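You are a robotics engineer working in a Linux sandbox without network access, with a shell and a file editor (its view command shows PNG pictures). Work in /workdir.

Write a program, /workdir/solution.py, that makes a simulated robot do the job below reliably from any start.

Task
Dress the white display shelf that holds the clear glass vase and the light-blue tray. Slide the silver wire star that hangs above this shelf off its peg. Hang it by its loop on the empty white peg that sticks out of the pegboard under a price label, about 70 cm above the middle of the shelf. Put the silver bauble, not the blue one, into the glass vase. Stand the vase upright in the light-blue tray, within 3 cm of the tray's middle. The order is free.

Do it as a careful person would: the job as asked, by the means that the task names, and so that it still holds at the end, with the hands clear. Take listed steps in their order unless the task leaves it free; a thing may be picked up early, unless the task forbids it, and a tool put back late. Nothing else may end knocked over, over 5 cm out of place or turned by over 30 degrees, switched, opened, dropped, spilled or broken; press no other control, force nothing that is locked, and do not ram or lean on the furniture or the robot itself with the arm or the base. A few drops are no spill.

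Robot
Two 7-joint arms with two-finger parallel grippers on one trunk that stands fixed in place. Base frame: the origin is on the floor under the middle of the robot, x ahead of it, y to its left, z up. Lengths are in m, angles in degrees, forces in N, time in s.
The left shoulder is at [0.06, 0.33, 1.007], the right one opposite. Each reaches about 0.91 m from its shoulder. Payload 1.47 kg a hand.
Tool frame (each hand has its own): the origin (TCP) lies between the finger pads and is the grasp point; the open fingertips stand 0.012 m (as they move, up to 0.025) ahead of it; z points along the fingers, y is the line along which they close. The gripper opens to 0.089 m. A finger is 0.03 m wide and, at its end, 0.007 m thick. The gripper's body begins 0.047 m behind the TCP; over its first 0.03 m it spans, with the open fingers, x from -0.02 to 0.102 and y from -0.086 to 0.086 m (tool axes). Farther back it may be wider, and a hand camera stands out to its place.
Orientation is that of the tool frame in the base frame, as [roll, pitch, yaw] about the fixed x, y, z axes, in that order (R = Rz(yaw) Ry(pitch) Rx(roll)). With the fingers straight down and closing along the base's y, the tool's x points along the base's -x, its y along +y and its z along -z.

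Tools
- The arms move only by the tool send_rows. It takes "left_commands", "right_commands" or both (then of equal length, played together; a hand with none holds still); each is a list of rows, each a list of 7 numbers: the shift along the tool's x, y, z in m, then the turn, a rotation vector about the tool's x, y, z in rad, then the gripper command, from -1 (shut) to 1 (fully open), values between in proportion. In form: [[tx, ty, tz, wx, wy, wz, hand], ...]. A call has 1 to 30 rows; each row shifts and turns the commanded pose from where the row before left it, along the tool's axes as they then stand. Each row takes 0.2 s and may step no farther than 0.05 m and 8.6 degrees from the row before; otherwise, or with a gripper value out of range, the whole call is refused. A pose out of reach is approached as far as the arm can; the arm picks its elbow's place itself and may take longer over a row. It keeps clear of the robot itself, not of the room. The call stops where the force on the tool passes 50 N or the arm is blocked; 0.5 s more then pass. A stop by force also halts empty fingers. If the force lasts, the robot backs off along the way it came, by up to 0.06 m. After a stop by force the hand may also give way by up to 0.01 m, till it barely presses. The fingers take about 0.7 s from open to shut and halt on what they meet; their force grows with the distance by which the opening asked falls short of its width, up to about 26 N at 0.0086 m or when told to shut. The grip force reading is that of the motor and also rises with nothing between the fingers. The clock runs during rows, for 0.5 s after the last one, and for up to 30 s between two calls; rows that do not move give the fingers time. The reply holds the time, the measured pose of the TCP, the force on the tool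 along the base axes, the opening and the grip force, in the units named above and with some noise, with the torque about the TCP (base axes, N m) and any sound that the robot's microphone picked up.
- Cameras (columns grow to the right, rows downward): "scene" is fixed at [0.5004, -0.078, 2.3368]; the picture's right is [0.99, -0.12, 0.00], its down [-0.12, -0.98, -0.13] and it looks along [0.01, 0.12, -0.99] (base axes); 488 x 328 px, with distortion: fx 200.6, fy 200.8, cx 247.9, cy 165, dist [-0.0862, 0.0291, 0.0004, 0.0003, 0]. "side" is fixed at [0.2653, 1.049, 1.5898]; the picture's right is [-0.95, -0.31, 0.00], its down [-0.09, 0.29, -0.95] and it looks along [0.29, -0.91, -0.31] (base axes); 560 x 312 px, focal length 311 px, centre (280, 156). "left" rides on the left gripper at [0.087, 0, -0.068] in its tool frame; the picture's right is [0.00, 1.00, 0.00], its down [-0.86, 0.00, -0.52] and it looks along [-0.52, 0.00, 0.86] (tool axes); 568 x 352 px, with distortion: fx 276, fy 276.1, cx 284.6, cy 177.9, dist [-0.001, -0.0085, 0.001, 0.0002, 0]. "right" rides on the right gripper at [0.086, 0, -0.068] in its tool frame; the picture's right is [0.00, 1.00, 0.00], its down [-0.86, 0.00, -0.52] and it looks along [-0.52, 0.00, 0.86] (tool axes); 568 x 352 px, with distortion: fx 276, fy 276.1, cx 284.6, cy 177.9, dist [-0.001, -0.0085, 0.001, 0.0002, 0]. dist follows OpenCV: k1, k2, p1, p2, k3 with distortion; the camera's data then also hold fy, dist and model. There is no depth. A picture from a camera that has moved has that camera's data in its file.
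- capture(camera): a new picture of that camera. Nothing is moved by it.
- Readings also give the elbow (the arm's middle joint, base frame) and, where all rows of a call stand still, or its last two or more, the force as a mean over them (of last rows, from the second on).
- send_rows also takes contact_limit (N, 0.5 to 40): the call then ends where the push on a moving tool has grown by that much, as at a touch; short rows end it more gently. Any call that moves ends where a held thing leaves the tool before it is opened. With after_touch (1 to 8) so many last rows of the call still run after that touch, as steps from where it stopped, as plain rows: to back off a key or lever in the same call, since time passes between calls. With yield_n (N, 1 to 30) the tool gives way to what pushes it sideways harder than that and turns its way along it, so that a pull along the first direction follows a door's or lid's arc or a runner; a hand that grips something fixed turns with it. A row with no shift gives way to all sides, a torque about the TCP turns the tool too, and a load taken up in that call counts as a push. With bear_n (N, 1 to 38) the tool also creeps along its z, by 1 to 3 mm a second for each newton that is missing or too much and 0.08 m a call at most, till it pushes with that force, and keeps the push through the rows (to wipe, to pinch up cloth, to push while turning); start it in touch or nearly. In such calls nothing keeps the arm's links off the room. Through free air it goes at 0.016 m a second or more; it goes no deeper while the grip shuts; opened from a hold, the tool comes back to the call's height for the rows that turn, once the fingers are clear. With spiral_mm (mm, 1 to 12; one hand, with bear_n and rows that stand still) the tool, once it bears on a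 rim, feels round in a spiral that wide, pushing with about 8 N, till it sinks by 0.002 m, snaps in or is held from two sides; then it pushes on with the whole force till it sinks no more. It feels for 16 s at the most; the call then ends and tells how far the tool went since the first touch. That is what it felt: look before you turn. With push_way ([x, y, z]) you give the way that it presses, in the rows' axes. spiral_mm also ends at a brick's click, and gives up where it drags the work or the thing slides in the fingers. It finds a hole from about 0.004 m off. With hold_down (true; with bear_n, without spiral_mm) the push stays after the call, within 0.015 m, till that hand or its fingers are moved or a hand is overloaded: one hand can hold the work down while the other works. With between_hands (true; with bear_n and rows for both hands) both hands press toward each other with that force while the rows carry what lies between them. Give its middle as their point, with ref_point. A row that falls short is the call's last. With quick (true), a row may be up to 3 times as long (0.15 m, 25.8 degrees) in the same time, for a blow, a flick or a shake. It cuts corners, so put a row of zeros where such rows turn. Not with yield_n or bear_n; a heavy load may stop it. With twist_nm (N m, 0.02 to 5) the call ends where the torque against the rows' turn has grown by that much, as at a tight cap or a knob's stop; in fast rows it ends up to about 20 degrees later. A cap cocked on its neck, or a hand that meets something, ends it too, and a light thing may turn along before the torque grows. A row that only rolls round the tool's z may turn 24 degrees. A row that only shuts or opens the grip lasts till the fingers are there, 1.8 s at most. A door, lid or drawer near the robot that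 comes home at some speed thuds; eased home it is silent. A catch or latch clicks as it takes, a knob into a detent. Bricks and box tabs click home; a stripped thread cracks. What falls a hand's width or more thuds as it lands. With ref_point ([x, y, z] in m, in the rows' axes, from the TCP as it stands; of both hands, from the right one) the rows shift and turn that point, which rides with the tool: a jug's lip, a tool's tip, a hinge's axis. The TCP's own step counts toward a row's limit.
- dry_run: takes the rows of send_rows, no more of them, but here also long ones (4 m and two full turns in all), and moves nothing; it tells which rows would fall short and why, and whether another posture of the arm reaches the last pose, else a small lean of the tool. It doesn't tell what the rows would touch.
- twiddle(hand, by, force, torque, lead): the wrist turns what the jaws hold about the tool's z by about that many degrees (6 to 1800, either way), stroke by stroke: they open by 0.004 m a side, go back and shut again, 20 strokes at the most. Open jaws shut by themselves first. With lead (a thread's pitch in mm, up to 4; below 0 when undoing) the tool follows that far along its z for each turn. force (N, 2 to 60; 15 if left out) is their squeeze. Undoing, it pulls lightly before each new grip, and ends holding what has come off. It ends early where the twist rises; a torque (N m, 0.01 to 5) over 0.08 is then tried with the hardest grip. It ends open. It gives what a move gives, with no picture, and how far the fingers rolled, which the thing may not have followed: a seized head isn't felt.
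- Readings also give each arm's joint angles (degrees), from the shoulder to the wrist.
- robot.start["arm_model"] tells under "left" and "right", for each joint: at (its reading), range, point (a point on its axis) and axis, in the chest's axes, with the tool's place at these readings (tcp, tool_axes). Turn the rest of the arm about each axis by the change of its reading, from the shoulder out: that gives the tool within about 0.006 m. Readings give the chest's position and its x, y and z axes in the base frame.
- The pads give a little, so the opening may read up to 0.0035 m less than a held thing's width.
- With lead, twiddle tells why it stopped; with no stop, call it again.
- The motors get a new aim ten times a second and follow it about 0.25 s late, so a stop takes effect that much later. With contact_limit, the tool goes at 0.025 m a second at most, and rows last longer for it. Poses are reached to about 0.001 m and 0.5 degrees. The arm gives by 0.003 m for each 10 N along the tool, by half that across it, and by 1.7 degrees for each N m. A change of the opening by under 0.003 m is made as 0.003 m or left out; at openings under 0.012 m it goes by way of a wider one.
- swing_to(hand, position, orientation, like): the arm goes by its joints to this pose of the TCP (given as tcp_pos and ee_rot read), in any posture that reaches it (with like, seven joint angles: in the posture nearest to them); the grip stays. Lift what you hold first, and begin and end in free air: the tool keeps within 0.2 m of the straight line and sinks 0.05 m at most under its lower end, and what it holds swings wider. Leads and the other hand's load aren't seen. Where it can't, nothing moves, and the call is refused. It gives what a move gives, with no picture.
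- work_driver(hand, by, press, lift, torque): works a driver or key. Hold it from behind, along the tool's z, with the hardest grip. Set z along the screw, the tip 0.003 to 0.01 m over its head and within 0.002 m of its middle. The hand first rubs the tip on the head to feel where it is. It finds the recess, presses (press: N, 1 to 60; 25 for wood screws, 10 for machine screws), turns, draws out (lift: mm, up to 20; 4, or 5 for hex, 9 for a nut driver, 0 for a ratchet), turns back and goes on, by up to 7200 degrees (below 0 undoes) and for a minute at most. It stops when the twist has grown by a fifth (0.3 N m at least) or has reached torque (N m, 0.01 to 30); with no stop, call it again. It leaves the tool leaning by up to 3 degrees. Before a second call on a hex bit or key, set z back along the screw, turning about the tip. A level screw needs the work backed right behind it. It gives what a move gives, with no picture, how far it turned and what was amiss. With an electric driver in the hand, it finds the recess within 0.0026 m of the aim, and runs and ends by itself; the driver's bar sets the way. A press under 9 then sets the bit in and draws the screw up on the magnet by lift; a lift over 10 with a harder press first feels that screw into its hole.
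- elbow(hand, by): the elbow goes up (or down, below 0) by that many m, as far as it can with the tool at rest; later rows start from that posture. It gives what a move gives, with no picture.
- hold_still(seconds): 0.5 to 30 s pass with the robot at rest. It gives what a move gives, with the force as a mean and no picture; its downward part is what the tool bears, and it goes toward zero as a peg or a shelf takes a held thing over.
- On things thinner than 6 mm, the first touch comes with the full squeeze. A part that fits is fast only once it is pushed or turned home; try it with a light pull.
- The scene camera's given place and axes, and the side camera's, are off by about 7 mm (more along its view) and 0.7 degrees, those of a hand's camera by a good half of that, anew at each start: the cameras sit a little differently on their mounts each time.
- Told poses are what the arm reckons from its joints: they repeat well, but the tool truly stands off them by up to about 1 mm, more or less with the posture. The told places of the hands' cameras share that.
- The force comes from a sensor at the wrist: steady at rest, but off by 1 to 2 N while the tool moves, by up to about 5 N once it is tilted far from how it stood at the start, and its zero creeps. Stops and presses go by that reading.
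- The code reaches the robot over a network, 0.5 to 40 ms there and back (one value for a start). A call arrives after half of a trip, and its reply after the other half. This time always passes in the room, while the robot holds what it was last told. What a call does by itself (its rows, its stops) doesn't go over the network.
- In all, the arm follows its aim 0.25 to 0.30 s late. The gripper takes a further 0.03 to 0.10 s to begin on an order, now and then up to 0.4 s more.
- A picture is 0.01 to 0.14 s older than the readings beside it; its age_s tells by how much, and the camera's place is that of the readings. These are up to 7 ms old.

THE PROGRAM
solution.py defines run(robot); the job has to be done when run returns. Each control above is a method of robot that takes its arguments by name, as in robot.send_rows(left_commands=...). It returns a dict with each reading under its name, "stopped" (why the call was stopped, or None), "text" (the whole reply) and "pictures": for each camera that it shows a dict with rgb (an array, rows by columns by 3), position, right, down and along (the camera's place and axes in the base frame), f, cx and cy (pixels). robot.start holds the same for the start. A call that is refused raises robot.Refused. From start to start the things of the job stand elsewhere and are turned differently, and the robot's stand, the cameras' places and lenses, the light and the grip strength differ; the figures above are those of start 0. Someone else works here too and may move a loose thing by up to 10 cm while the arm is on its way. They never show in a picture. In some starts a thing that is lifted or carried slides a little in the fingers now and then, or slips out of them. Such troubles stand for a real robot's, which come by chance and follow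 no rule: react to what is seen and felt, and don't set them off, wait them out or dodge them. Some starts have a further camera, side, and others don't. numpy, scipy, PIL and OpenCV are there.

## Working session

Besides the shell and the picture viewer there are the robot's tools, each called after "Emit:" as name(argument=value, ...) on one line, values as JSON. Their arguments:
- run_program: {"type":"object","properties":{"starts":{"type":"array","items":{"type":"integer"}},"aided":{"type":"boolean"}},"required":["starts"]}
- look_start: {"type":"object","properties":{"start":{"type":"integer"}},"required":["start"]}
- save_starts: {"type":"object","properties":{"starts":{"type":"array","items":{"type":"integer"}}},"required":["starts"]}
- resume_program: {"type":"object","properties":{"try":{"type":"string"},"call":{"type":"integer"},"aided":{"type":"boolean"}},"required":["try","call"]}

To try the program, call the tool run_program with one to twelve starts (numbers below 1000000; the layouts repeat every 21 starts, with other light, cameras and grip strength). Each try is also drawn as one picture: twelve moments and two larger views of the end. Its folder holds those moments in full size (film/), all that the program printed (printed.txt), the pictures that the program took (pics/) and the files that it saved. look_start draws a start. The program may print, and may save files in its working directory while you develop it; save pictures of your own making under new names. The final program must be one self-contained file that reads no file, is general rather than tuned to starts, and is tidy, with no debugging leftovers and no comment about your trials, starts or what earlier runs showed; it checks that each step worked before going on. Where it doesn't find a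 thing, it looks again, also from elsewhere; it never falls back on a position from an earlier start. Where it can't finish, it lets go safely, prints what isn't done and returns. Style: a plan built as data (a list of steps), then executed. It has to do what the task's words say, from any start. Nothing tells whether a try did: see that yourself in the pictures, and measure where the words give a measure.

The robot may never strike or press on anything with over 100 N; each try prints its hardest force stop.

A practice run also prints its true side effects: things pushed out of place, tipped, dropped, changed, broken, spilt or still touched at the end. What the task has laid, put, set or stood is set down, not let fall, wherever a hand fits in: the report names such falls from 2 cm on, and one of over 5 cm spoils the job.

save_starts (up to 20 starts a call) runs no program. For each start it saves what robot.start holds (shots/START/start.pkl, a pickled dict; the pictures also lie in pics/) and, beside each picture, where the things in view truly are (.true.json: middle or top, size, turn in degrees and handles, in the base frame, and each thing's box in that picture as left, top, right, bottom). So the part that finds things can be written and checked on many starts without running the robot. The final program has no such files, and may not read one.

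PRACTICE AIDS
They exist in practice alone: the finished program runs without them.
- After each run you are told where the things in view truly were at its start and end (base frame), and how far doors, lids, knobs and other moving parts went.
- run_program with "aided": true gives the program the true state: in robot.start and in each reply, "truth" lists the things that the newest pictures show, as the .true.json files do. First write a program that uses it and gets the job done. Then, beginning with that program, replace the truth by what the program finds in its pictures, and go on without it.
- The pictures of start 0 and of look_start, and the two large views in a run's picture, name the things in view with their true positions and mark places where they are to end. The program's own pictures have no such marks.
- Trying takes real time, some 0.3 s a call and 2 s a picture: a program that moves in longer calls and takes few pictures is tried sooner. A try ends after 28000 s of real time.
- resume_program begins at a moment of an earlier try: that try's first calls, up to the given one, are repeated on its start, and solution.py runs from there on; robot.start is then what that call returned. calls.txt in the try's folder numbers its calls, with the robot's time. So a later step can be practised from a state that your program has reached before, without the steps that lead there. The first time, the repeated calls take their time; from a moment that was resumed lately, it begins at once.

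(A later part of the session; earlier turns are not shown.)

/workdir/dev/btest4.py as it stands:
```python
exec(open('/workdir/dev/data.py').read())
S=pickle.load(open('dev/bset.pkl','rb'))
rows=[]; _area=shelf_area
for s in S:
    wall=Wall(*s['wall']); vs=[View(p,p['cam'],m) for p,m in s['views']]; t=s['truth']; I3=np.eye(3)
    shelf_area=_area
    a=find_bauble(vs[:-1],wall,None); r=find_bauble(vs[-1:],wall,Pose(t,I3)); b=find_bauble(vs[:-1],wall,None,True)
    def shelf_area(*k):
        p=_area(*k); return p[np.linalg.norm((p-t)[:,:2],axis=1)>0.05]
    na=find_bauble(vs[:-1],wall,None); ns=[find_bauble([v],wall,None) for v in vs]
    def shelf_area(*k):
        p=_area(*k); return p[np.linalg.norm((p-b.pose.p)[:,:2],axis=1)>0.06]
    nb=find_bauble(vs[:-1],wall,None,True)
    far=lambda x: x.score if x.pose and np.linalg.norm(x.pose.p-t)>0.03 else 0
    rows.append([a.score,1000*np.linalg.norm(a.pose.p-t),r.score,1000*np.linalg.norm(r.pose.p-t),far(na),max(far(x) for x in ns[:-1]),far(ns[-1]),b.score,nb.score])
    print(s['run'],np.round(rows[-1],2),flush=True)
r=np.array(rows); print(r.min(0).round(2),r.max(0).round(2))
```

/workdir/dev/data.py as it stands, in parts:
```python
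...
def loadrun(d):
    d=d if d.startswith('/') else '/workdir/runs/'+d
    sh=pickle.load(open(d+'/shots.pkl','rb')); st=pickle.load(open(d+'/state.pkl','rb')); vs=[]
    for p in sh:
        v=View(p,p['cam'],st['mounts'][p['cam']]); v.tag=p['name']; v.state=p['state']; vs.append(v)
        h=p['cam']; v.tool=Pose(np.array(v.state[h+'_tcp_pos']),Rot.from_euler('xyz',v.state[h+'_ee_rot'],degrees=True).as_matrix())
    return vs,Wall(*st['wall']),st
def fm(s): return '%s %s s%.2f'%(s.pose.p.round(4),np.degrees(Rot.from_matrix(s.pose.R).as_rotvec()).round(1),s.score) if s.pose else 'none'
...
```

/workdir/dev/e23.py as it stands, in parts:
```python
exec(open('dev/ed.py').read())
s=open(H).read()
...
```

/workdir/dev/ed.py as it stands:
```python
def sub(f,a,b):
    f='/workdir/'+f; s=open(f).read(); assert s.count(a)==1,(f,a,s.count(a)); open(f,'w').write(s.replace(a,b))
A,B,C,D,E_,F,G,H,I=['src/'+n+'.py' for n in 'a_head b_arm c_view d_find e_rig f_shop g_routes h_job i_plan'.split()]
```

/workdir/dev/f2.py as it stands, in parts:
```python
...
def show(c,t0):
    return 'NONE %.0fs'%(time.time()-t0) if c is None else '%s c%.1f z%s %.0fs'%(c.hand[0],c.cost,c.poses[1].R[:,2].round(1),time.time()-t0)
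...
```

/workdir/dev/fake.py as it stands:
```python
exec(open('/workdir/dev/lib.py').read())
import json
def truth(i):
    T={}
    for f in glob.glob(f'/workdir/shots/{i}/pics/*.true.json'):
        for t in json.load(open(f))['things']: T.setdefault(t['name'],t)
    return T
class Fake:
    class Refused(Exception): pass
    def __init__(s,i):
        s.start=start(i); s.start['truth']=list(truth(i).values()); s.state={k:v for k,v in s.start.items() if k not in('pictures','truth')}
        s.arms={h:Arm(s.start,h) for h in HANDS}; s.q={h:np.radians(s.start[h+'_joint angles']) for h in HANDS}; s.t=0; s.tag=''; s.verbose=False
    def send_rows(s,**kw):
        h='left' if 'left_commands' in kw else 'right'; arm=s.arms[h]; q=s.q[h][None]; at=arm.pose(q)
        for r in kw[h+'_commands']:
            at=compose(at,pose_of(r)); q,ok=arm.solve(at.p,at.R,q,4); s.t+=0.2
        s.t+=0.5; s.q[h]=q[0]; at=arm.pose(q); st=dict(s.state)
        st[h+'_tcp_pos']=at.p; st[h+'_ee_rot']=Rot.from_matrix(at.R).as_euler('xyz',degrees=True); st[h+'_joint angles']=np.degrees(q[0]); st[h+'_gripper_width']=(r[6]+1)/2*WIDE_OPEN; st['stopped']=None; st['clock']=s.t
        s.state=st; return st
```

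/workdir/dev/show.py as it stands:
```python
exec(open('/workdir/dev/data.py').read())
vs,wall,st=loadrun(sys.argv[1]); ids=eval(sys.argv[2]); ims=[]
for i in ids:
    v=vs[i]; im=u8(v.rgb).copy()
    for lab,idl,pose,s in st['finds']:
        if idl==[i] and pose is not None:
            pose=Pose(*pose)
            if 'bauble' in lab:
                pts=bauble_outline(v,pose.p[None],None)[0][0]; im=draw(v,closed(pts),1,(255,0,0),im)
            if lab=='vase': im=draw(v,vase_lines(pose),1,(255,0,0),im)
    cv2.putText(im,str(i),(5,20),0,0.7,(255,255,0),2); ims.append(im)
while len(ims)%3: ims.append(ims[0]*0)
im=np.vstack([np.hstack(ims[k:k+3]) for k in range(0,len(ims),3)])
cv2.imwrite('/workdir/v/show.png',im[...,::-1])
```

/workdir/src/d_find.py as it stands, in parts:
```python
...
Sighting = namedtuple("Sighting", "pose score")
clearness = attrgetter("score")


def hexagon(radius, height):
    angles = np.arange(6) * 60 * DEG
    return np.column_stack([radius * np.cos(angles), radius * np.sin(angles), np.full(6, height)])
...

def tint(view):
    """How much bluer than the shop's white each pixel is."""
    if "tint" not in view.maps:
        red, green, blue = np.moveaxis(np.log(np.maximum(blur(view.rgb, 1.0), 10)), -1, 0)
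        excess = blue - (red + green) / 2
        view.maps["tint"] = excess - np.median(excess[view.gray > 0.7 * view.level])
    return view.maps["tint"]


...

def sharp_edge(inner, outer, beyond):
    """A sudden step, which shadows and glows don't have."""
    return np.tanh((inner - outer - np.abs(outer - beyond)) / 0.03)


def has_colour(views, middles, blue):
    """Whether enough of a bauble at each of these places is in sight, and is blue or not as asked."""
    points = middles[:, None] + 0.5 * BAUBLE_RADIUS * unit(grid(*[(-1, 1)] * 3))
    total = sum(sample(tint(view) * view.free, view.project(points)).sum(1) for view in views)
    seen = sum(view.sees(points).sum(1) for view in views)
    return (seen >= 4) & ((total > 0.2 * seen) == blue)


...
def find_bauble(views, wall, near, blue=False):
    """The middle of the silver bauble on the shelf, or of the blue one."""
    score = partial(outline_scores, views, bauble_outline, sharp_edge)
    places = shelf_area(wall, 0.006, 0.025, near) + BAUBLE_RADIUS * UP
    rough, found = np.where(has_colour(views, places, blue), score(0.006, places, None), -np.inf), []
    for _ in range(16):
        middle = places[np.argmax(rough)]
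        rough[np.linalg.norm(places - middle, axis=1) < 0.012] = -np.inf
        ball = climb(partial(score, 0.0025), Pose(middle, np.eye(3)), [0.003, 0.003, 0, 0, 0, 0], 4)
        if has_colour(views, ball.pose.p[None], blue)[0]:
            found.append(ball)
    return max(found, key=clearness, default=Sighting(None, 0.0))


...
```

```bash
cd /workdir && for s in 9 17; do grep -v predicted runs/030_start$s/log.txt | awk '/== let_bauble/{f=1} f' | cut -c1-150 | head -32; done; grep "find silver" runs/030_start0/log.txt | head -24 | cut -c1-150
```

```text
== let_bauble_into_vase
== reach vase
   choose ['left'] 240 ('left', np.float64(5.8)) 0.9s
48 t 132.8 left 1 rows lim None [0.5419, 0.051, 0.8367] q [11, 24, 20, 111, -10, 42, -9] F [0.2, -0.7, 0.4] w 0.0799 g 0.1 sv0.116 
49 t 134.1 left 1 rows lim None [0.5432, 0.0473, 0.8434] q [11, 24, 20, 111, -9, 43, -9] F [-2.4, -1.8, 10.2] w 0.015 g 24.8 sv0.115 
50 t 137.8 left 16 rows lim None [0.5531, -0.3703, 1.1102] q [43, 49, 20, 55, -18, 16, 2] F [2.2, -3.0, 9.5] w 0.015 g 25.0 sv0.066 
51 shot 17 left reach
== spot vase
   find vase [17] [0.5091, -0.4873, 0.761] [0.0, -0.0, 12.1] s0.06 0.5s
   choose ['right'] 200 ('right', np.float64(1.9)) 1.2s
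52 t 141.8 right 10 rows lim None [0.4138, -0.421, 1.0757] q [12, -53, -34, 150, 4, 46, -82] F [-0.5, -1.1, -0.2] w 0.0887 g 0.1 sv0.136 
53 shot 18 right spot
   find vase [17, 18] [0.6451, -0.438, 0.761] [0.0, 0.0, 6.3] s0.22 1.8s
   find vase [18] [0.4454, -0.3926, 0.761] [0.0, -0.0, -0.2] s0.01 0.5s
   choose ['right'] 200 ('right', np.float64(4.2)) 1.4s
54 t 148.6 right 13 rows lim None [0.3557, -0.297, 1.179] q [18, -52, -5, 130, -9, 77, -104] F [-0.1, -0.5, 0.2] w 0.0887 g 0.0 sv0.143 
55 shot 19 right spot
   find vase [17, 18, 19] [0.6508, -0.431, 0.761] [0.0, 0.0, 16.5] s0.14 1.9s
   find vase [19] [0.5634, -0.411, 0.761] [-0.0, 0.0, 10.5] s0.02 0.5s
   choose ['right'] 200 ('right', np.float64(1.7)) 0.7s
56 t 158.5 right 30 rows lim None [0.3953, -0.4765, 1.0942] q [-46, -39, 6, 138, 32, 66, 56] F [-0.8, -0.8, 0.3] w 0.0887 g 0.1 sv0.144 
57 shot 20 right spot
   find vase [17, 18, 19, 20] [0.5541, -0.4062, 0.761] [-0.0, 0.0, 13.5] s0.06 2.4s
   find vase [20] [0.5526, -0.4102, 0.761] [0.0, 0.0, 19.1] s0.01 0.5s
   !! spot the vase isn't to be seen
   !! reach the vase isn't to be seen
   !! let_bauble_into_vase the vase isn't to be seen
== let_go_if_lost
== release
58 t 162.2 left 1 rows lim None [0.5519, -0.3694, 1.1078] q [43, 49, 20, 56, -17, 16, 2] F [0.4, -1.2, 6.8] w 0.0796 g 0.0 sv0.067  heard: thud
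59 t 165.5 left 14 rows lim 5 [0.5207, -0.3168, 1.1408] q [36, 32, 24, 79, -16, 10, 3] F [0.2, -1.5, 6.4] w 0.0796 g 0.1 sv0.075 
== clear_hands
== let_bauble_into_vase
== reach vase
   choose ['right'] 240 ('right', np.float64(0.9)) 1.6s
44 t 119.4 right 1 rows lim None [0.6368, 0.0243, 0.8371] q [24, 45, 11, 75, -10, 56, 7] F [0.4, 0.2, -0.3] w 0.0796 g 0.1 sv0.081 
45 t 120.9 right 1 rows lim None [0.6384, 0.0265, 0.8439] q [24, 45, 11, 74, -10, 56, 7] F [0.1, -0.2, 6.9] w 0.0147 g 28.0 sv0.080 
46 t 125.8 right 18 rows lim None [0.6469, -0.4014, 1.1145] q [4, 7, -12, 91, 4, 63, -10] F [0.5, 0.3, -0.5] w 0.0147 g 27.7 sv0.097 
47 shot 17 right reach
== spot vase
   find vase [17] [0.6499, -0.3668, 0.761] [-0.0, 0.0, 44.6] s0.01 0.5s
   choose ['left'] 200 ('left', np.float64(2.4)) 1.2s
48 t 134.9 left 30 rows lim None [0.5322, -0.2006, 1.0574] q [39, 32, 22, 70, -37, 61, 2] F [0.3, -1.3, 1.6] w 0.0888 g 0.1 sv0.076 
49 t 136.2 left 3 rows lim None [0.5329, -0.3274, 1.0521] q [43, 45, 23, 60, -40, 39, 3] F [0.2, -1.5, 2.1] w 0.0888 g 0.2 sv0.068 
50 shot 18 left spot
   find vase [17, 18] [0.6591, -0.4059, 0.761] [-0.0, -0.0, 50.3] s0.00 1.0s
   find vase [18] [0.6712, -0.4306, 0.761] [-0.0, 0.0, 14.6] s0.13 0.5s
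   choose ['left'] 200 ('left', np.float64(0.9)) 0.5s
51 t 141.6 left 10 rows lim None [0.5351, -0.2269, 1.0544] q [-4, 44, 66, 92, -33, 22, -81] F [-0.2, -0.8, 1.9] w 0.0888 g 0.1 sv0.102 
52 shot 19 left spot
   find vase [17, 18, 19] [0.7396, -0.4801, 0.761] [-0.0, 0.0, 42.8] s0.00 1.7s
   find vase [19] [0.685, -0.4504, 0.761] [0.0, 0.0, 5.5] s0.06 0.5s
   choose ['left'] 200 None 0.0s
   !! spot the vase isn't to be seen
   !! reach the vase isn't to be seen
   !! let_bauble_into_vase the vase isn't to be seen
== let_go_if_lost
== release
53 t 145.5 right 1 rows lim None [0.6471, -0.4025, 1.1146] q [3, 7, -12, 91, 5, 63, -10] F [0.5, -0.1, -0.5] w 0.0805 g 0.1 sv0.097  heard: thud, thud
54 t 148.8 right 14 rows lim 5 [0.624, -0.4021, 1.181] q [3, 5, -12, 83, 4, 73, -9] F [0.5, 0.0, -0.4] w 0.0805 g 0.1 sv0.088 
== clear_hands
55 t 155.7 left 27 rows lim None [0.3448, 0.5539, 1.1713] q [-30, -47, -16, 136, 16, 59, -47] F [1.2, -2.0, 1.3] w 0.0888 g 0.1 sv0.138 
56 t 159.8 right 15 rows lim None [0.3144, -0.565, 1.1822] q [-4, -42, -29, 117, -8, 82, -30] F [0.7, 0.0, -0.5] w 0.0805 g 0.1 sv0.126 
57 t 160.7 right 1 rows lim None [0.3143, -0.5636, 1.1821] q [-4, -42, -29, 117, -8, 82, -30] F [0.3, 0.1, 0.0] w 0.0888 g 0.1 sv0.126 
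   find silver bauble [12, 13, 14, 15] [0.5892, 0.1408, 0.791] [-0.0, 0.0, 0.0] s0.62 1.2s
   find silver bauble [16] [0.5909, 0.1408, 0.791] [0.0, -0.0, 0.0] s0.49 0.4s
   find silver bauble [18, 19, 20, 21] [0.6948, -0.8336, 0.791] [-0.0, -0.0, -0.0] s0.14 1.0s
   find silver bauble [18, 19, 20, 21, 22] [0.6948, -0.8336, 0.791] [-0.0, -0.0, -0.0] s0.14 1.2s
   find silver bauble [22] [0.5307, 0.0264, 0.791] [0.0, -0.0, -0.0] s0.38 0.3s
   find silver bauble [18, 19, 20, 21, 22, 23] [0.6948, -0.8336, 0.791] [-0.0, -0.0, -0.0] s0.14 2.6s
   find silver bauble [23] [0.5313, 0.0156, 0.791] [0.0, 0.0, -0.0] s0.35 0.3s
   find silver bauble [18, 19, 20, 21, 22, 23, 24] [0.6948, -0.8336, 0.791] [-0.0, -0.0, -0.0] s0.14 2.7s
   find silver bauble [24] [0.5071, -0.0039, 0.791] [0.0, 0.0, 0.0] s0.20 1.1s
   find silver bauble [18, 19, 20, 21, 22, 23, 24, 25] [0.6948, -0.8336, 0.791] [-0.0, -0.0, -0.0] s0.14 2.2s
   find silver bauble [25] [0.4957, -0.5487, 0.791] [0.0, 0.0, -0.0] s0.06 0.3s
   find silver bauble [18, 19, 20, 21, 22, 23, 24, 25, 26] [0.6948, -0.8336, 0.791] [-0.0, -0.0, -0.0] s0.14 2.3s
   find silver bauble [26] [0.6111, -0.0601, 0.791] [0.0, 0.0, 0.0] s0.17 0.7s
   find silver bauble [18, 19, 20, 21, 22, 23, 24, 25, 26, 27] [0.6208, -0.8705, 0.791] [0.0, 0.0, 0.0] s0.13 2.6s
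   find silver bauble [27] [0.5292, 0.0259, 0.791] [-0.0, 0.0, 0.0] s0.21 0.7s
   find silver bauble [18, 19, 20, 21, 22, 23, 24, 25, 26, 27, 28] [0.6208, -0.8705, 0.791] [0.0, 0.0, 0.0] s0.13 2.8s
   find silver bauble [28] [0.5297, 0.0102, 0.791] [0.0, 0.0, 0.0] s0.28 0.5s
   find silver bauble [18, 19, 20, 21, 22, 23, 24, 25, 26, 27, 28, 29] [0.5297, 0.0108, 0.791] [0.0, 0.0, -0.0] s0.06 4.6s
   find silver bauble [29] [0.4982, -0.5621, 0.791] [-0.0, -0.0, 0.0] s0.16 0.4s
   find silver bauble [32, 33, 34, 35] [0.6917, -0.8378, 0.791] [0.0, -0.0, -0.0] s0.13 1.6s
   find silver bauble [32, 33, 34, 35, 36] [0.487, 0.6072, 0.791] [-0.0, -0.0, 0.0] s0.14 1.5s
   find silver bauble [36] [0.5323, 0.025, 0.791] [-0.0, -0.0, -0.0] s0.29 0.5s
   find silver bauble [32, 33, 34, 35, 36, 37] [0.487, 0.6072, 0.791] [-0.0, -0.0, 0.0] s0.14 1.6s
   find silver bauble [37] [0.5326, 0.0181, 0.791] [0.0, -0.0, -0.0] s0.35 0.5s
```

```bash
cd /workdir && python3 dev/show.py 030_start17 "[17,18,19]" && cp v/show.png v/s1.png && python3 dev/show.py 030_start9 "[17,18,19]" && cp v/show.png v/s2.png && python3 dev/show.py 030_start0 "[19,22,23]" && python3 -c "
import cv2,numpy as np
cv2.imwrite('v/show.png',np.vstack([cv2.imread(f) for f in ('v/s1.png','v/s2.png','v/show.png')]))"; grep "find vase" runs/030_start17/log.txt | sed -n '1p;7,8p';  grep "find vase" runs/030_start9/log.txt | sed -n '1p;9,10p'
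```

```text
   find vase [12, 13, 14, 15] [0.6488, -0.4016, 0.761] [-0.0, 0.0, 42.6] s0.46 4.5s
   find vase [20, 21, 22, 23] [0.656, -0.3961, 0.761] [-0.0, -0.0, -11.2] s0.44 3.1s
   find vase [32, 33] [0.655, -0.3961, 0.761] [0.0, -0.0, -10.8] s0.53 1.2s
   find vase [12, 13, 14, 15] [0.5537, -0.3761, 0.761] [0.0, 0.0, 0.7] s0.54 5.2s
   find vase [21, 22, 23, 24] [0.5477, -0.4089, 0.761] [-0.0, -0.0, 19.5] s0.58 6.5s
   find vase [29, 30, 31, 32] [0.5475, -0.409, 0.761] [0.0, 0.0, 19.4] s0.66 2.9s
```

View /workdir/v/show.png

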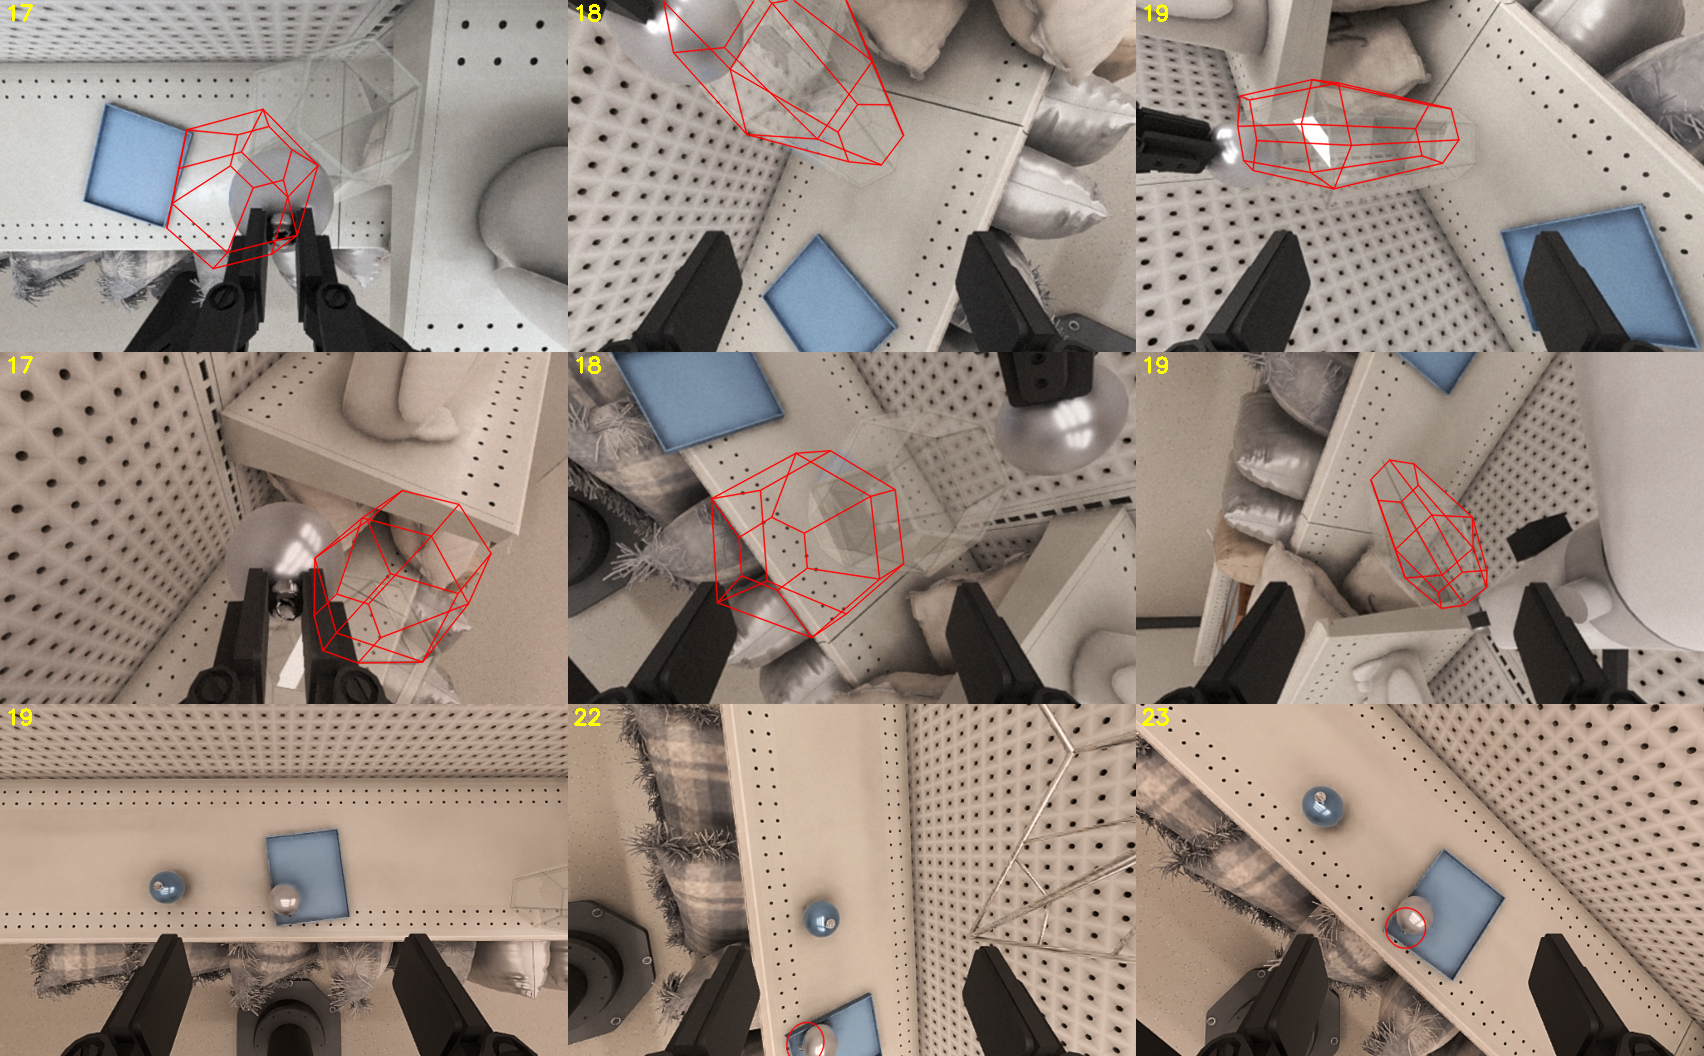

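```bash
cd /workdir && python3 - <<'E'
exec(open('dev/ed.py').read())
sub(D,'''def sharp_edge(inner, outer, beyond):
    """A sudden step, which shadows and glows don't have."""
    return np.tanh((inner - outer - np.abs(outer - beyond)) / 0.03)
''','''def bauble_edge(inner, outer, beyond):
    """A sudden step, which shadows and glows don't have: up from the shelf, or down from the tray."""
    step = np.where(outer > BLUE, (outer - inner) / 4, inner - outer)
    return np.tanh((step - np.abs(outer - beyond) * (outer <= BLUE)) / 0.03)
''')
sub(D,'bauble_outline, sharp_edge)','bauble_outline, bauble_edge)')
sub(D,'total > 0.2 * seen','total > BLUE * seen')
sub(D,'def tint(view):','def tint(view):')
sub(D,'clearness = attrgetter("score")\n','clearness = attrgetter("score")\n\n# The tint from which on a thing counts as blue.\nBLUE = 0.2\n')
E
cat > dev/btray.py <<'E'
exec(open('/workdir/dev/data.py').read())
vs,wall,st=loadrun('030_start0')
for ids in ([18,19,20,21],[32,33,34,35],[19],[20],[22],[23],[27],[28],[36],[37]): print(ids,fm(find_bauble([vs[i] for i in ids],wall,None)),flush=True)
E
python3 dev/btray.py; sed -i 's/^for s in S:/for s in S[::2]:/' dev/btest4.py; python3 dev/btest4.py | tail -24
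```

```text
[18, 19, 20, 21] [0.5542 0.0236 0.791 ] [-0. -0. -0.] s0.32
[32, 33, 34, 35] [0.5547 0.0228 0.791 ] [-0. -0.  0.] s0.30
[19] [0.5545 0.0174 0.791 ] [ 0.  0. -0.] s0.59
[20] [0.5546 0.0264 0.791 ] [-0. -0. -0.] s0.38
[22] [0.5556 0.0156 0.791 ] [0. 0. 0.] s0.76
[23] [0.5539 0.0197 0.791 ] [ 0. -0. -0.] s0.71
[27] [0.5536 0.0158 0.791 ] [-0. -0. -0.] s0.85
[28] [0.5573 0.0176 0.791 ] [-0. -0.  0.] s0.77
[36] [0.5558 0.0165 0.791 ] [-0. -0. -0.] s0.89
[37] [0.5539 0.0189 0.791 ] [ 0. -0.  0.] s0.69
runs/016_start26 [0.63 0.79 0.81 0.62 0.11 0.27 0.05 0.98 0.25]
runs/016_start28 [0.6  1.54 0.73 1.36 0.15 0.31 0.23 1.   0.26]
runs/016_start30 [0.52 2.09 0.47 1.15 0.15 0.35 0.29 0.96 0.23]
runs/016_start32 [0.51 1.61 0.43 0.6  0.1  0.16 0.23 0.96 0.25]
runs/016_start34 [0.66 0.83 0.82 0.32 0.2  0.28 0.21 0.99 0.32]
runs/016_start36 [0.55 0.48 0.82 0.15 0.19 0.27 0.26 0.98 0.32]
runs/017_start38 [0.47 0.71 0.55 0.49 0.11 0.19 0.23 0.97 0.28]
runs/017_start40 [0.56 0.58 0.69 0.48 0.14 0.36 0.22 0.99 0.25]
runs/017_start42 [0.69 1.93 0.71 1.63 0.22 0.3  0.26 0.98 0.28]
runs/017_start46 [0.63 1.26 0.59 0.72 0.12 0.25 0.23 0.98 0.26]
runs/017_start49 [0.56 0.72 0.81 0.95 0.11 0.26 0.17 0.99 0.31]
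runs/017_start52 [0.53 0.8  0.59 0.69 0.2  0.55 0.27 0.98 0.28]
runs/018_start54 [0.46 0.19 0.81 0.14 0.15 0.25 0.18 0.98 0.31]
runs/018_start56 [0.66 0.97 0.8  1.6  0.18 0.25 0.19 0.98 0.29]
runs/018_start58 [0.61 0.68 0.85 0.75 0.13 0.22 0.13 0.99 0.3 ]
runs/018_start61 [0.55 0.65 0.71 0.77 0.15 0.33 0.17 0.98 0.23]
runs/018_start63 [0.67 1.7  0.78 1.47 0.16 0.28 0.39 0.99 0.32]
runs/023_start66 [0.54 0.67 0.69 0.52 0.14 0.24 0.42 1.   0.3 ]
runs/023_start68 [0.68 0.35 0.8  0.18 0.06 0.24 0.13 1.   0.28]
runs/023_start70 [0.45 1.12 0.79 0.55 0.16 0.24 0.24 1.   0.32]
runs/023_start72 [0.56 1.08 0.68 0.89 0.08 0.26 0.26 0.97 0.27]
runs/023_start74 [0.58 1.06 0.81 0.91 0.19 0.24 0.14 0.97 0.35]
runs/023_start81 [0.56 0.19 0.52 0.27 0.11 0.24 0.24 1.   0.31]
[0.45 0.19 0.43 0.14 0.06 0.16 0.05 0.96 0.23] [0.69 2.09 0.85 1.63 0.22 0.55 0.42 1.   0.35]
```

```bash
cd /workdir; ls; cat build.sh; wc -l src/*; ls runs | tail -20
```

```text
build.sh
dev
pics
runs
shots
solution.py
src
src_015
src_017
src_024
src_028
start0
tab.py
v
#!/bin/bash
# usage: build.sh [extra files...]   (no args: final program)
cd /workdir; python3 - "$@" <<'P'
import glob,sys
parts=[open(f).read().strip('\n') for f in sorted(glob.glob('src/*.py'))+sys.argv[1:]]
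open('solution.py','w').write('\n\n\n'.join(parts)+'\n')
P
python3 -m py_compile solution.py && wc -l solution.py; rm -rf __pycache__
  134 src/a_head.py
  150 src/b_arm.py
  190 src/c_view.py
  365 src/d_find.py
  266 src/e_rig.py
  196 src/f_shop.py
  141 src/g_routes.py
  352 src/h_job.py
   67 src/i_plan.py
 1861 total
028_start19
028_start2
028_start20
028_start4
028_start6
028_start9
029_start0
029_start13
029_start16
029_start18
029_start20
029_start3
029_start5
029_start7
030_start0
030_start1
030_start11
030_start17
030_start19
030_start9
```

```bash
cd /workdir; cat src/a_head.py src/b_arm.py src/c_view.py
```

```text
"""Dress the display shelf: vase into the tray, silver bauble into the vase, star onto the empty peg.

The hand cameras are calibrated on the pegboard's holes, and each thing is found by fitting its
shape to their pictures. Every move is tried on a model of the arms and the room before it is
made. The job itself is a list of steps, each with a check that tells whether it is done.
Lengths are in metres, angles in radians and forces in newtons, all in the robot's base frame.
"""

import itertools
import warnings
from collections import namedtuple
from functools import partial
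from operator import attrgetter

import cv2
import numpy as np
from scipy import ndimage
from scipy.optimize import least_squares
from scipy.spatial.transform import Rotation as Rot

warnings.filterwarnings("ignore", message="Gimbal lock")

HANDS = ("left", "right")
AHEAD, LEFT, UP = np.eye(3)
DEG = np.pi / 180

# The robot.
STRAIGHT_ELBOW, FOLDED_ELBOW, FOLDED_WRIST = 25 * DEG, 170 * DEG, 158 * DEG
WIDE_OPEN = 0.089
HAND_LENGTH, REACH = 0.247, 0.72
CAMERA_PLACE = np.array([0.087, 0.0, -0.068])
CAMERA_AXES = np.array([[0.0, -0.856, -0.517], [1.0, 0.0, 0.0], [0.0, -0.517, 0.856]])

# The furniture.
HOLE_PITCH = 0.0254
SHELF_DEPTH = 0.32
PEG_HEIGHT = 0.70
PEG_RADIUS = 0.0025
PEG_TIP = np.array([-0.018, 0.0, 0.015])
BAY_EDGE = 0.53

# The things. The vase's rings are (corner radius, height) from foot to rim.
VASE_OUTSIDE = np.array([[0.056, 0.0], [0.076, 0.208], [0.044, 0.289]])
VASE_INSIDE = np.array([[0.052, 0.009], [0.070, 0.208], [0.040, 0.289]])
VASE_HEIGHT = VASE_OUTSIDE[-1, 1]
VASE_WEIGHT = 9.5
TRAY_SIZE = np.array([0.17, 0.14, 0.012])
TRAY_CORNERS = np.array([[1, 1, 0], [-1, 1, 0], [-1, -1, 0], [1, -1, 0]]) * TRAY_SIZE / 2
TRAY_FLOOR = 0.002
BAUBLE_RADIUS = 0.03
STAR_RADIUS = 0.202
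STAR_BULGE = 0.029
STAR_LEAN = 0.9 * DEG
STAR_WIRE = 0.004
STAR_LOOP = np.array([[0, 0.004, 0.203], [0, 0.0135, 0.252], [0, 0, 0.265]])
STAR_WEIGHT = 1.7

# From the star's middle: where a peg lies in the loop, and where it passes through most freely.
STAR_APEX, STAR_EYE = 0.2605 * UP, 0.246 * UP

# How far from its last place a thing is looked for at first.
MOVED = 0.13

Pose = namedtuple("Pose", "p R")


class Trouble(Exception):
    """A step cannot go on as it was planned."""


def unit(v):
    v = np.asarray(v, float)
    return v / np.linalg.norm(v, axis=-1, keepdims=True)


def turn(axis, angle):
    return Rot.from_rotvec(unit(axis) * angle).as_matrix()


def frame(z, x):
    """The rotation with this z axis whose x axis lies nearest to the given one."""
    z = unit(z)
    x = unit(x - z * np.dot(x, z))
    return np.column_stack([x, np.cross(z, x), z])


def shifted(pose, by):
    return Pose(pose.p + by, pose.R)


def backed(pose, by):
    """A tool pose drawn back along the fingers."""
    return shifted(pose, -by * pose.R[:, 2])


def compose(a, b):
    return Pose(a.p + a.R @ b.p, a.R @ b.R)


def inverse(pose):
    return Pose(-pose.R.T @ pose.p, pose.R.T)


def place(pose, points):
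    return np.asarray(points) @ pose.R.T + pose.p


def level_distance(a, b):
    return np.linalg.norm((a.p - b.p)[:2])


def yaw_of(pose):
    return np.arctan2(pose.R[1, 0], pose.R[0, 0])


def angle_between(Ra, Rb):
    return Rot.from_matrix(Ra.T @ Rb).magnitude()


def along(segments, spacing):
    """Points spread over line segments, and the direction of the segment at each."""
    points, ways = [], []
    for a, b in segments:
        n = max(1, round(np.linalg.norm(b - a) / spacing))
        points.append(a + np.outer((np.arange(n) + 0.5) / n, b - a))
        ways.append(np.tile(unit(b - a), (n, 1)))
    return np.vstack(points), np.vstack(ways)


def rod_distance(points, a, b):
    """Distance of points from the segment between a and b."""
    off, way = points - a, b - a
    share = np.clip((off * way).sum(-1) / ((way * way).sum(-1) + 1e-12), 0, 1)
    return np.linalg.norm(off - share[..., None] * way, axis=-1)
# ---------------------------------------------------------------- models of the robot and the room


def hand_balls(opening):
    """Balls (x, y, z, radius) in the tool frame that cover the hand."""
    half = opening / 2
    tip = np.sqrt(0.055**2 - (half - 0.008) ** 2) - 0.030
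    balls = [(0.095, 0, -0.082, 0.031), (0.06, 0, -0.12, 0.022), (-0.047, 0, -0.135, 0.028),
             (0, 0, -0.17, 0.05), (0, 0, -0.21, 0.05), (0, 0, -0.255, 0.052)]
    for side in (-1, 1):
        for x in (-0.008, 0.008):
            balls += [(x, side * (half + 0.003), tip - 0.007, 0.008),
                      (x, side * (half + 0.005), tip - 0.022, 0.009)]
        balls += [(0, side * (half + 0.013), tip - 0.044, 0.018),
                  (0, side * (half + 0.020), -0.060, 0.023),
                  (0, side * 0.027, -0.095, 0.035), (0, side * 0.018, -0.13, 0.04)]
    return np.array(balls)


def jacobian(tcp, points, axes):
    """For each joint, how it shifts the tool and how it turns a lever of 0.3 m on it."""
    return np.concatenate([np.cross(axes, tcp[:, None] - points), 0.3 * axes], 2)


class Arm:
    """Kinematics of one arm, for many postures at once."""

    def __init__(self, start, hand):
        model = start["arm_model"][hand]
        chest = np.array(start["chest axes"], float).T
        origin = np.array(start["chest position"], float)
        self.q0 = np.radians(model["at"])
        self.low, self.high = np.radians(model["range"]).T
        self.low[3], self.high[3], self.high[5] = STRAIGHT_ELBOW, FOLDED_ELBOW, FOLDED_WRIST
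        self.points = np.array(model["point"]) @ chest.T + origin
        self.axes = unit(model["axis"]) @ chest.T
        self.tcp = chest @ np.array(model["tcp"]) + origin
        self.rot = Rot.from_matrix(chest @ np.array(model["tool_axes"]).T).as_matrix()
        self.skew = np.cross(np.eye(3)[None], self.axes[:, None])
        self.shoulder = self.points[0]

    def forward(self, q):
        """Tool position and rotation, and each joint's point and axis."""
        d = (np.atleast_2d(q) - self.q0)[..., None, None]
        turns = np.eye(3) + np.sin(d) * self.skew + (1 - np.cos(d)) * (self.skew @ self.skew)
        n = len(turns)
        R, t = np.tile(np.eye(3), (n, 1, 1)), np.zeros((n, 3))
        points, axes = np.empty((n, 7, 3)), np.empty((n, 7, 3))
        for j in range(7):
            points[:, j], axes[:, j] = R @ self.points[j] + t, R @ self.axes[j]
            R = R @ turns[:, j]
            t = points[:, j] - R @ self.points[j]
        return R @ self.tcp + t, R @ self.rot, points, axes

    def pose(self, q):
        tcp, rot, _, _ = self.forward(q)
        return Pose(tcp[0], rot[0])

    def solve(self, p, R, q, rounds, ease=0.0):
        """Postures near q that reach the poses, and which of them do.

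        With ease, the joints also drift away from their limits.
        """
        q = np.array(q, float)
        middle, half = (self.high + self.low) / 2, (self.high - self.low) / 2
        for k in range(rounds + 1):
            tcp, rot, points, axes = self.forward(q)
            twist = Rot.from_matrix(R @ rot.transpose(0, 2, 1)).as_rotvec()
            error = np.hstack([p - tcp, 0.3 * twist])
            if k == rounds:
                return q, np.abs(error).max(1) < 1e-3
            J = jacobian(tcp, points, axes)
            Jt = J.transpose(0, 2, 1)
            pull = -ease * ((q - middle) / half) ** 5 * (k < rounds - 5)
            rest = error[..., None] - Jt @ pull[..., None]
            step = pull + (J @ np.linalg.solve(Jt @ J + 1e-4 * np.eye(6), rest))[..., 0]
            step *= np.minimum(1, 0.5 / (np.abs(step).max(1, keepdims=True) + 1e-9))
            q = np.clip(q + step, self.low + 0.03, self.high - 0.03)

    def slack(self, q):
        """How far postures are from a joint's limit, and how far from a singular posture.

        Near a singular posture, an arm that holds something begins to swing by itself.
        """
        tcp, _, points, axes = self.forward(q)
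        weakest = np.linalg.svd(jacobian(tcp, points, axes), compute_uv=False)[:, -1]
        return np.column_stack([np.minimum(q - self.low, self.high - q).min(-1), weakest])

    def awkwardness(self, q):
        """A cost for postures that leave little freedom for the next move."""
        return 0.6 * (((2 * q - self.low - self.high) / (self.high - self.low)) ** 2).sum(-1)

    def links(self, q):
        """Centres and radii of balls that cover the upper arm and the forearm."""
        _, _, points, axes = self.forward(q)
        top, elbow, wrist = points[:, 2], points[:, 3], points[:, 5]
        hinge, forearm, bend = axes[:, 3], axes[:, 4], axes[:, 5]
        forearm = forearm * np.sign(self.axes[4] @ (self.points[5] - self.points[3]))
        balls = [(0.4 * self.shoulder + 0.6 * top, 0.07), (0.15 * self.shoulder + 0.85 * top, 0.07),
                 (elbow, 0.065), (elbow + 0.08 * hinge, 0.06),
                 (wrist - 0.31 * forearm + 0.07 * hinge, 0.06),
                 (wrist - 0.24 * forearm + 0.02 * hinge, 0.065), (wrist - 0.17 * forearm, 0.06),
                 (wrist - 0.09 * forearm + 0.02 * bend, 0.06), (wrist + 0.05 * bend, 0.055),
                 (wrist - 0.015 * bend, 0.055)]
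        return np.stack([centre for centre, _ in balls], 1), np.array([r for _, r in balls])

    def rods(self, q):
        """The whole arm in one posture, as rods for the other arm to keep off."""
        tool, points = self.pose(q), self.forward(q)[2][0]
        wrist, palm, camera, *fingers = place(tool, [
            (0, 0, -0.25), (0, 0, -0.11), CAMERA_PLACE, (0, 0.05, -0.06), (0, -0.05, -0.06),
            (0, 0.045, 0), (0, -0.045, 0)])
        return [(self.shoulder, points[3], 0.11), (points[3], points[5], 0.10),
                (wrist, palm, 0.06), (palm, camera, 0.035), (*fingers[:2], 0.04),
                (*fingers[2:], 0.03)]


class Room:
    """Named obstacles: boxes (low corner, high corner) and rods (end, end, radius)."""

    def __init__(self, parts=()):
        self.parts = dict(parts)

    def without(self, *names):
        return Room((name, part) for name, part in self.parts.items() if name not in names)

    def plus(self, **parts):
        return Room({**self.parts, **parts})

    def gaps(self, centres, radii):
        """Distance of each ball from the nearest obstacle."""
        centres = np.asarray(centres, np.float32)
        nearest = np.full(centres.shape[:-1], np.inf, np.float32)
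        for shape in itertools.chain(*self.parts.values()):
            a, b = np.array(shape[:2], np.float32)
            if len(shape) == 3:
                distance = rod_distance(centres, a, b) - shape[2]
            else:
                out = np.maximum(a - centres, centres - b)
                distance = np.linalg.norm(np.maximum(out, 0), axis=-1) + np.minimum(out.max(-1), 0)
            nearest = np.minimum(nearest, distance)
        return nearest - radii


def trunk(arms):
    """The robot's base plate, mast, head and shoulder columns."""
    columns = [(arm.shoulder - 0.27 * UP, arm.shoulder, 0.07) for arm in arms]
    return columns + [((-0.15, -0.44, 0), (0.16, 0.44, 0.75)),
                      ((-0.1, 0, 0.7), (-0.1, 0, 1.5), 0.06),
                      ((-0.075, -0.04, 1.54), (-0.075, 0.04, 1.54), 0.115)]
# ---------------------------------------------------------------- pictures and camera calibration


def blur(image, sigma):
    return cv2.GaussianBlur(image, (0, 0), sigma)


def disc(size):
    return cv2.getStructuringElement(cv2.MORPH_ELLIPSE, (size, size))


def pose_of(numbers):
    """The pose given by a shift and a rotation vector."""
    return Pose(np.array(numbers[:3]), Rot.from_rotvec(numbers[3:6]).as_matrix())


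def sample(image, uv):
    """The image's values at these pixels, and zero outside it."""
    u, v = np.moveaxis(uv, -1, 0)
    return ndimage.map_coordinates(image, [v, u], order=1, prefilter=False)


class View:
    """A hand camera's picture, freed of distortion, with the place it was taken from."""

    def __init__(self, picture, hand, mount):
        self.hand = hand
        self.f = float(picture["f"])
        self.centre = np.array([picture["cx"], picture["cy"]], float)
        self.K = np.array([[self.f, 0, self.centre[0]], [0, self.f, self.centre[1]], [0, 0, 1]])
        lens = self.K.copy()
        lens[1, 1] = picture.get("fy", self.f)
        rgb = np.asarray(picture["rgb"], np.float32)
        self.size = rgb.shape[1::-1]
        maps = cv2.initUndistortRectifyMap(lens, np.array(picture.get("dist", [0.0] * 5), float),
                                           None, self.K, self.size, cv2.CV_32FC1)
        self.rgb = cv2.remap(rgb, *maps, cv2.INTER_CUBIC, borderMode=cv2.BORDER_REPLICATE)
        self.gray = self.rgb.mean(2)
        self.level = float(np.percentile(self.gray, 75))
        fingers = cv2.morphologyEx(np.uint8(self.gray < 0.33 * self.level), cv2.MORPH_OPEN, disc(15))
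        self.free = np.float32(cv2.dilate(fingers, disc(15)) == 0)
        axes = np.column_stack([picture["right"], picture["down"], picture["along"]])
        self.told = Pose(np.array(picture["position"], float), Rot.from_matrix(axes).as_matrix())
        self.holes = self.find_holes()
        self.maps = {}
        self.set_mount(mount)

    def set_mount(self, mount):
        self.eye, self.R = compose(self.told, pose_of(mount))

    def depth(self, points):
        return (points - self.eye) @ self.R[:, 2]

    def project(self, points):
        local = (points - self.eye) @ self.R
        return local[..., :2] / np.maximum(local[..., 2:], 1e-3) * self.f + self.centre

    def hide(self, centre, radius):
        """Take no account of what a ball in front of the camera covers."""
        columns, rows = np.meshgrid(*map(np.arange, self.size))
        rays = unit(np.dstack([(columns - self.centre[0]), (rows - self.centre[1]), rows * 0 + self.f]))
        self.free *= np.linalg.norm(np.cross(rays, (centre - self.eye) @ self.R), axis=-1) > radius

    def sees(self, points):
        return sample(self.free, self.project(points))

    def on_plane(self, uv, axis, level):
        """Where the pixels' rays meet the plane on which that coordinate has that level."""
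        rays = np.column_stack([(uv - self.centre) / self.f, np.ones(len(uv))]) @ self.R.T
        return self.eye + rays * ((level - self.eye[axis]) / rays[:, axis])[:, None]

    def homography(self, origin, first, second):
        """From steps along two vectors, starting at origin, to pixels."""
        return self.K @ self.R.T @ np.column_stack([first, second, origin - self.eye])

    def find_holes(self):
        """Centres of the small dark dots."""
        gray = blur(self.gray, 0.7)
        dark = 1 - gray / np.maximum(cv2.morphologyEx(gray, cv2.MORPH_CLOSE, disc(13)), 30)
        weights = np.clip(dark - np.maximum(0.09, 0.5 * cv2.dilate(dark, disc(17))), 0, None)
        n, labels, stats, _ = cv2.connectedComponentsWithStats(np.uint8(weights > 0))
        centres = np.reshape(ndimage.center_of_mass(weights, labels, range(1, n)), (-1, 2))[:, ::-1]
        box, area = stats[1:, 2:4], stats[1:, 4]
        good = ((area >= 3) & (area > 0.5 * box.prod(1)) & (box.max(1) <= 13)
                & (box.max(1) <= 2.5 * box.min(1)) & (sample(self.free, centres) > 0.99))
        return centres[good]


def holes_on(view, axis, level, reach=0.8):
    """The dots whose rays meet a plane within reach of the camera."""
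    points = view.on_plane(view.holes, axis, level)
    return view.holes[(view.depth(points) > 0) & (np.linalg.norm(points - view.eye, axis=1) < reach)]


def regularity(values):
    """Sum of the phases of values within the hole pitch: large if they lie on its grid."""
    return np.exp(2j * np.pi * values / HOLE_PITCH).sum(0)


def wrapped(offsets):
    return (offsets + HOLE_PITCH / 2) % HOLE_PITCH - HOLE_PITCH / 2


def guess_board(view, distances):
    """Strength of the best hole grid in a view, and one hole of that grid."""
    def grid(x):
        return regularity(view.on_plane(holes_on(view, 0, x), 0, x)[:, 1:])

    x = max(distances, key=lambda x: np.abs(grid(x)).sum())
    return np.abs(grid(x)).mean(), np.r_[x, np.angle(grid(x)) * HOLE_PITCH / (2 * np.pi)]


def grid_errors(view, holes, mount, board):
    """By how many pixels the dots miss the grid through the hole at board."""
    view.set_mount(mount)
    points = view.on_plane(holes, 0, board[0])
    points[:, 1:] -= wrapped(points[:, 1:] - board[1:])
    return view.project(points) - holes


def robust_fit(errors, start, scale):
    return least_squares(errors, start, loss="cauchy", f_scale=scale, x_scale=0.003, max_nfev=30).x


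def fit_board(view, near):
    """The board as this view alone has it: camera turn, one hole, and the dots that fit."""
    view.set_mount(np.zeros(6))
    _, board = guess_board(view, near + np.arange(-0.03, 0.03, 0.002))
    holes, x = holes_on(view, 0, board[0]), np.r_[0, 0, 0, board]

    def errors(x):
        return grid_errors(view, holes, np.r_[0, 0, 0, x[:3]], x[3:])

    if len(holes) < 60:
        return x[:3], x[3:], holes[:0]
    for scale in (2.0, 0.5):
        x = robust_fit(lambda x: np.r_[errors(x).ravel(), x[:3] / (0.3 * DEG)], x, scale)
    return x[:3], x[3:], holes[np.abs(errors(x)).max(1) < 0.7]


def calibrate(views, near):
    """How the cameras truly sit on the hands, and one hole of the pegboard.

    Each view by itself gives the hole grid only up to whole pitches. The cameras' shifts are
    those that bring all views onto one grid.
    """
    fits = [(view, *fit_board(view, near)) for view in views]
    fits = [fit for fit in fits if len(fit[3]) >= 60]
    shifts = np.array(list(itertools.product(np.arange(-0.012, 0.0121, 0.0015), repeat=3)))
    mounts, boards = {}, []
    for hand in HANDS:
        own = [fit for fit in fits if fit[0].hand == hand]
        if len(own) < 3:
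            raise Trouble(f"the {hand} camera has seen too little of the pegboard")
        seen = np.array([board + shifts @ view.told.R.T for view, _, board, _ in own])
        mean = np.angle(regularity(seen)) * HOLE_PITCH / (2 * np.pi)
        mean[:, 0] = np.median(seen[..., 0], 0)
        spread = np.minimum(np.abs(wrapped(seen - mean)), 0.006) ** 2
        best = np.argmin(spread.sum((0, 2)) / 0.0015**2 + (shifts**2).sum(1) / 0.004**2)
        mounts[hand] = np.r_[shifts[best], np.median([fit[1] for fit in own], 0)]
        boards.append(mean[best])

    def errors(x):
        own = dict(zip(HANDS, (x[:6], x[6:12])))
        parts = [grid_errors(view, holes[::len(holes) // 60], own[view.hand], x[12:]).ravel()
                 for view, _, _, holes in fits]
        return np.concatenate(parts + [x[:12] / 0.004])

    x = np.r_[mounts["left"], mounts["right"], boards[0] + wrapped(boards[1] - boards[0]) / 2]
    x = robust_fit(errors, x, 1.0)
    mounts = dict(zip(HANDS, (x[:6], x[6:12])))
    miss = np.percentile(np.abs(errors(x)), 75)
    for view in views:
        view.set_mount(mounts[view.hand])
    if miss > 1.2:
        raise Trouble("the views of the pegboard don't agree")
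    return mounts, x[12:]


def shelf_height(views, board_x):
    """The level at which the holes along the shelf's front have the pegboard's pitch."""
    def strength(z):
        total = 0
        for view in views:
            points = view.on_plane(holes_on(view, 2, z, 1.0), 2, z)
            front = np.abs(points[:, 0] - (board_x - SHELF_DEPTH + 0.04)) < 0.035
            total += np.abs(regularity(points[front, 1])) - np.sqrt(front.sum())
        return total

    return max(np.arange(0.55, 0.95, 0.001), key=strength)
```

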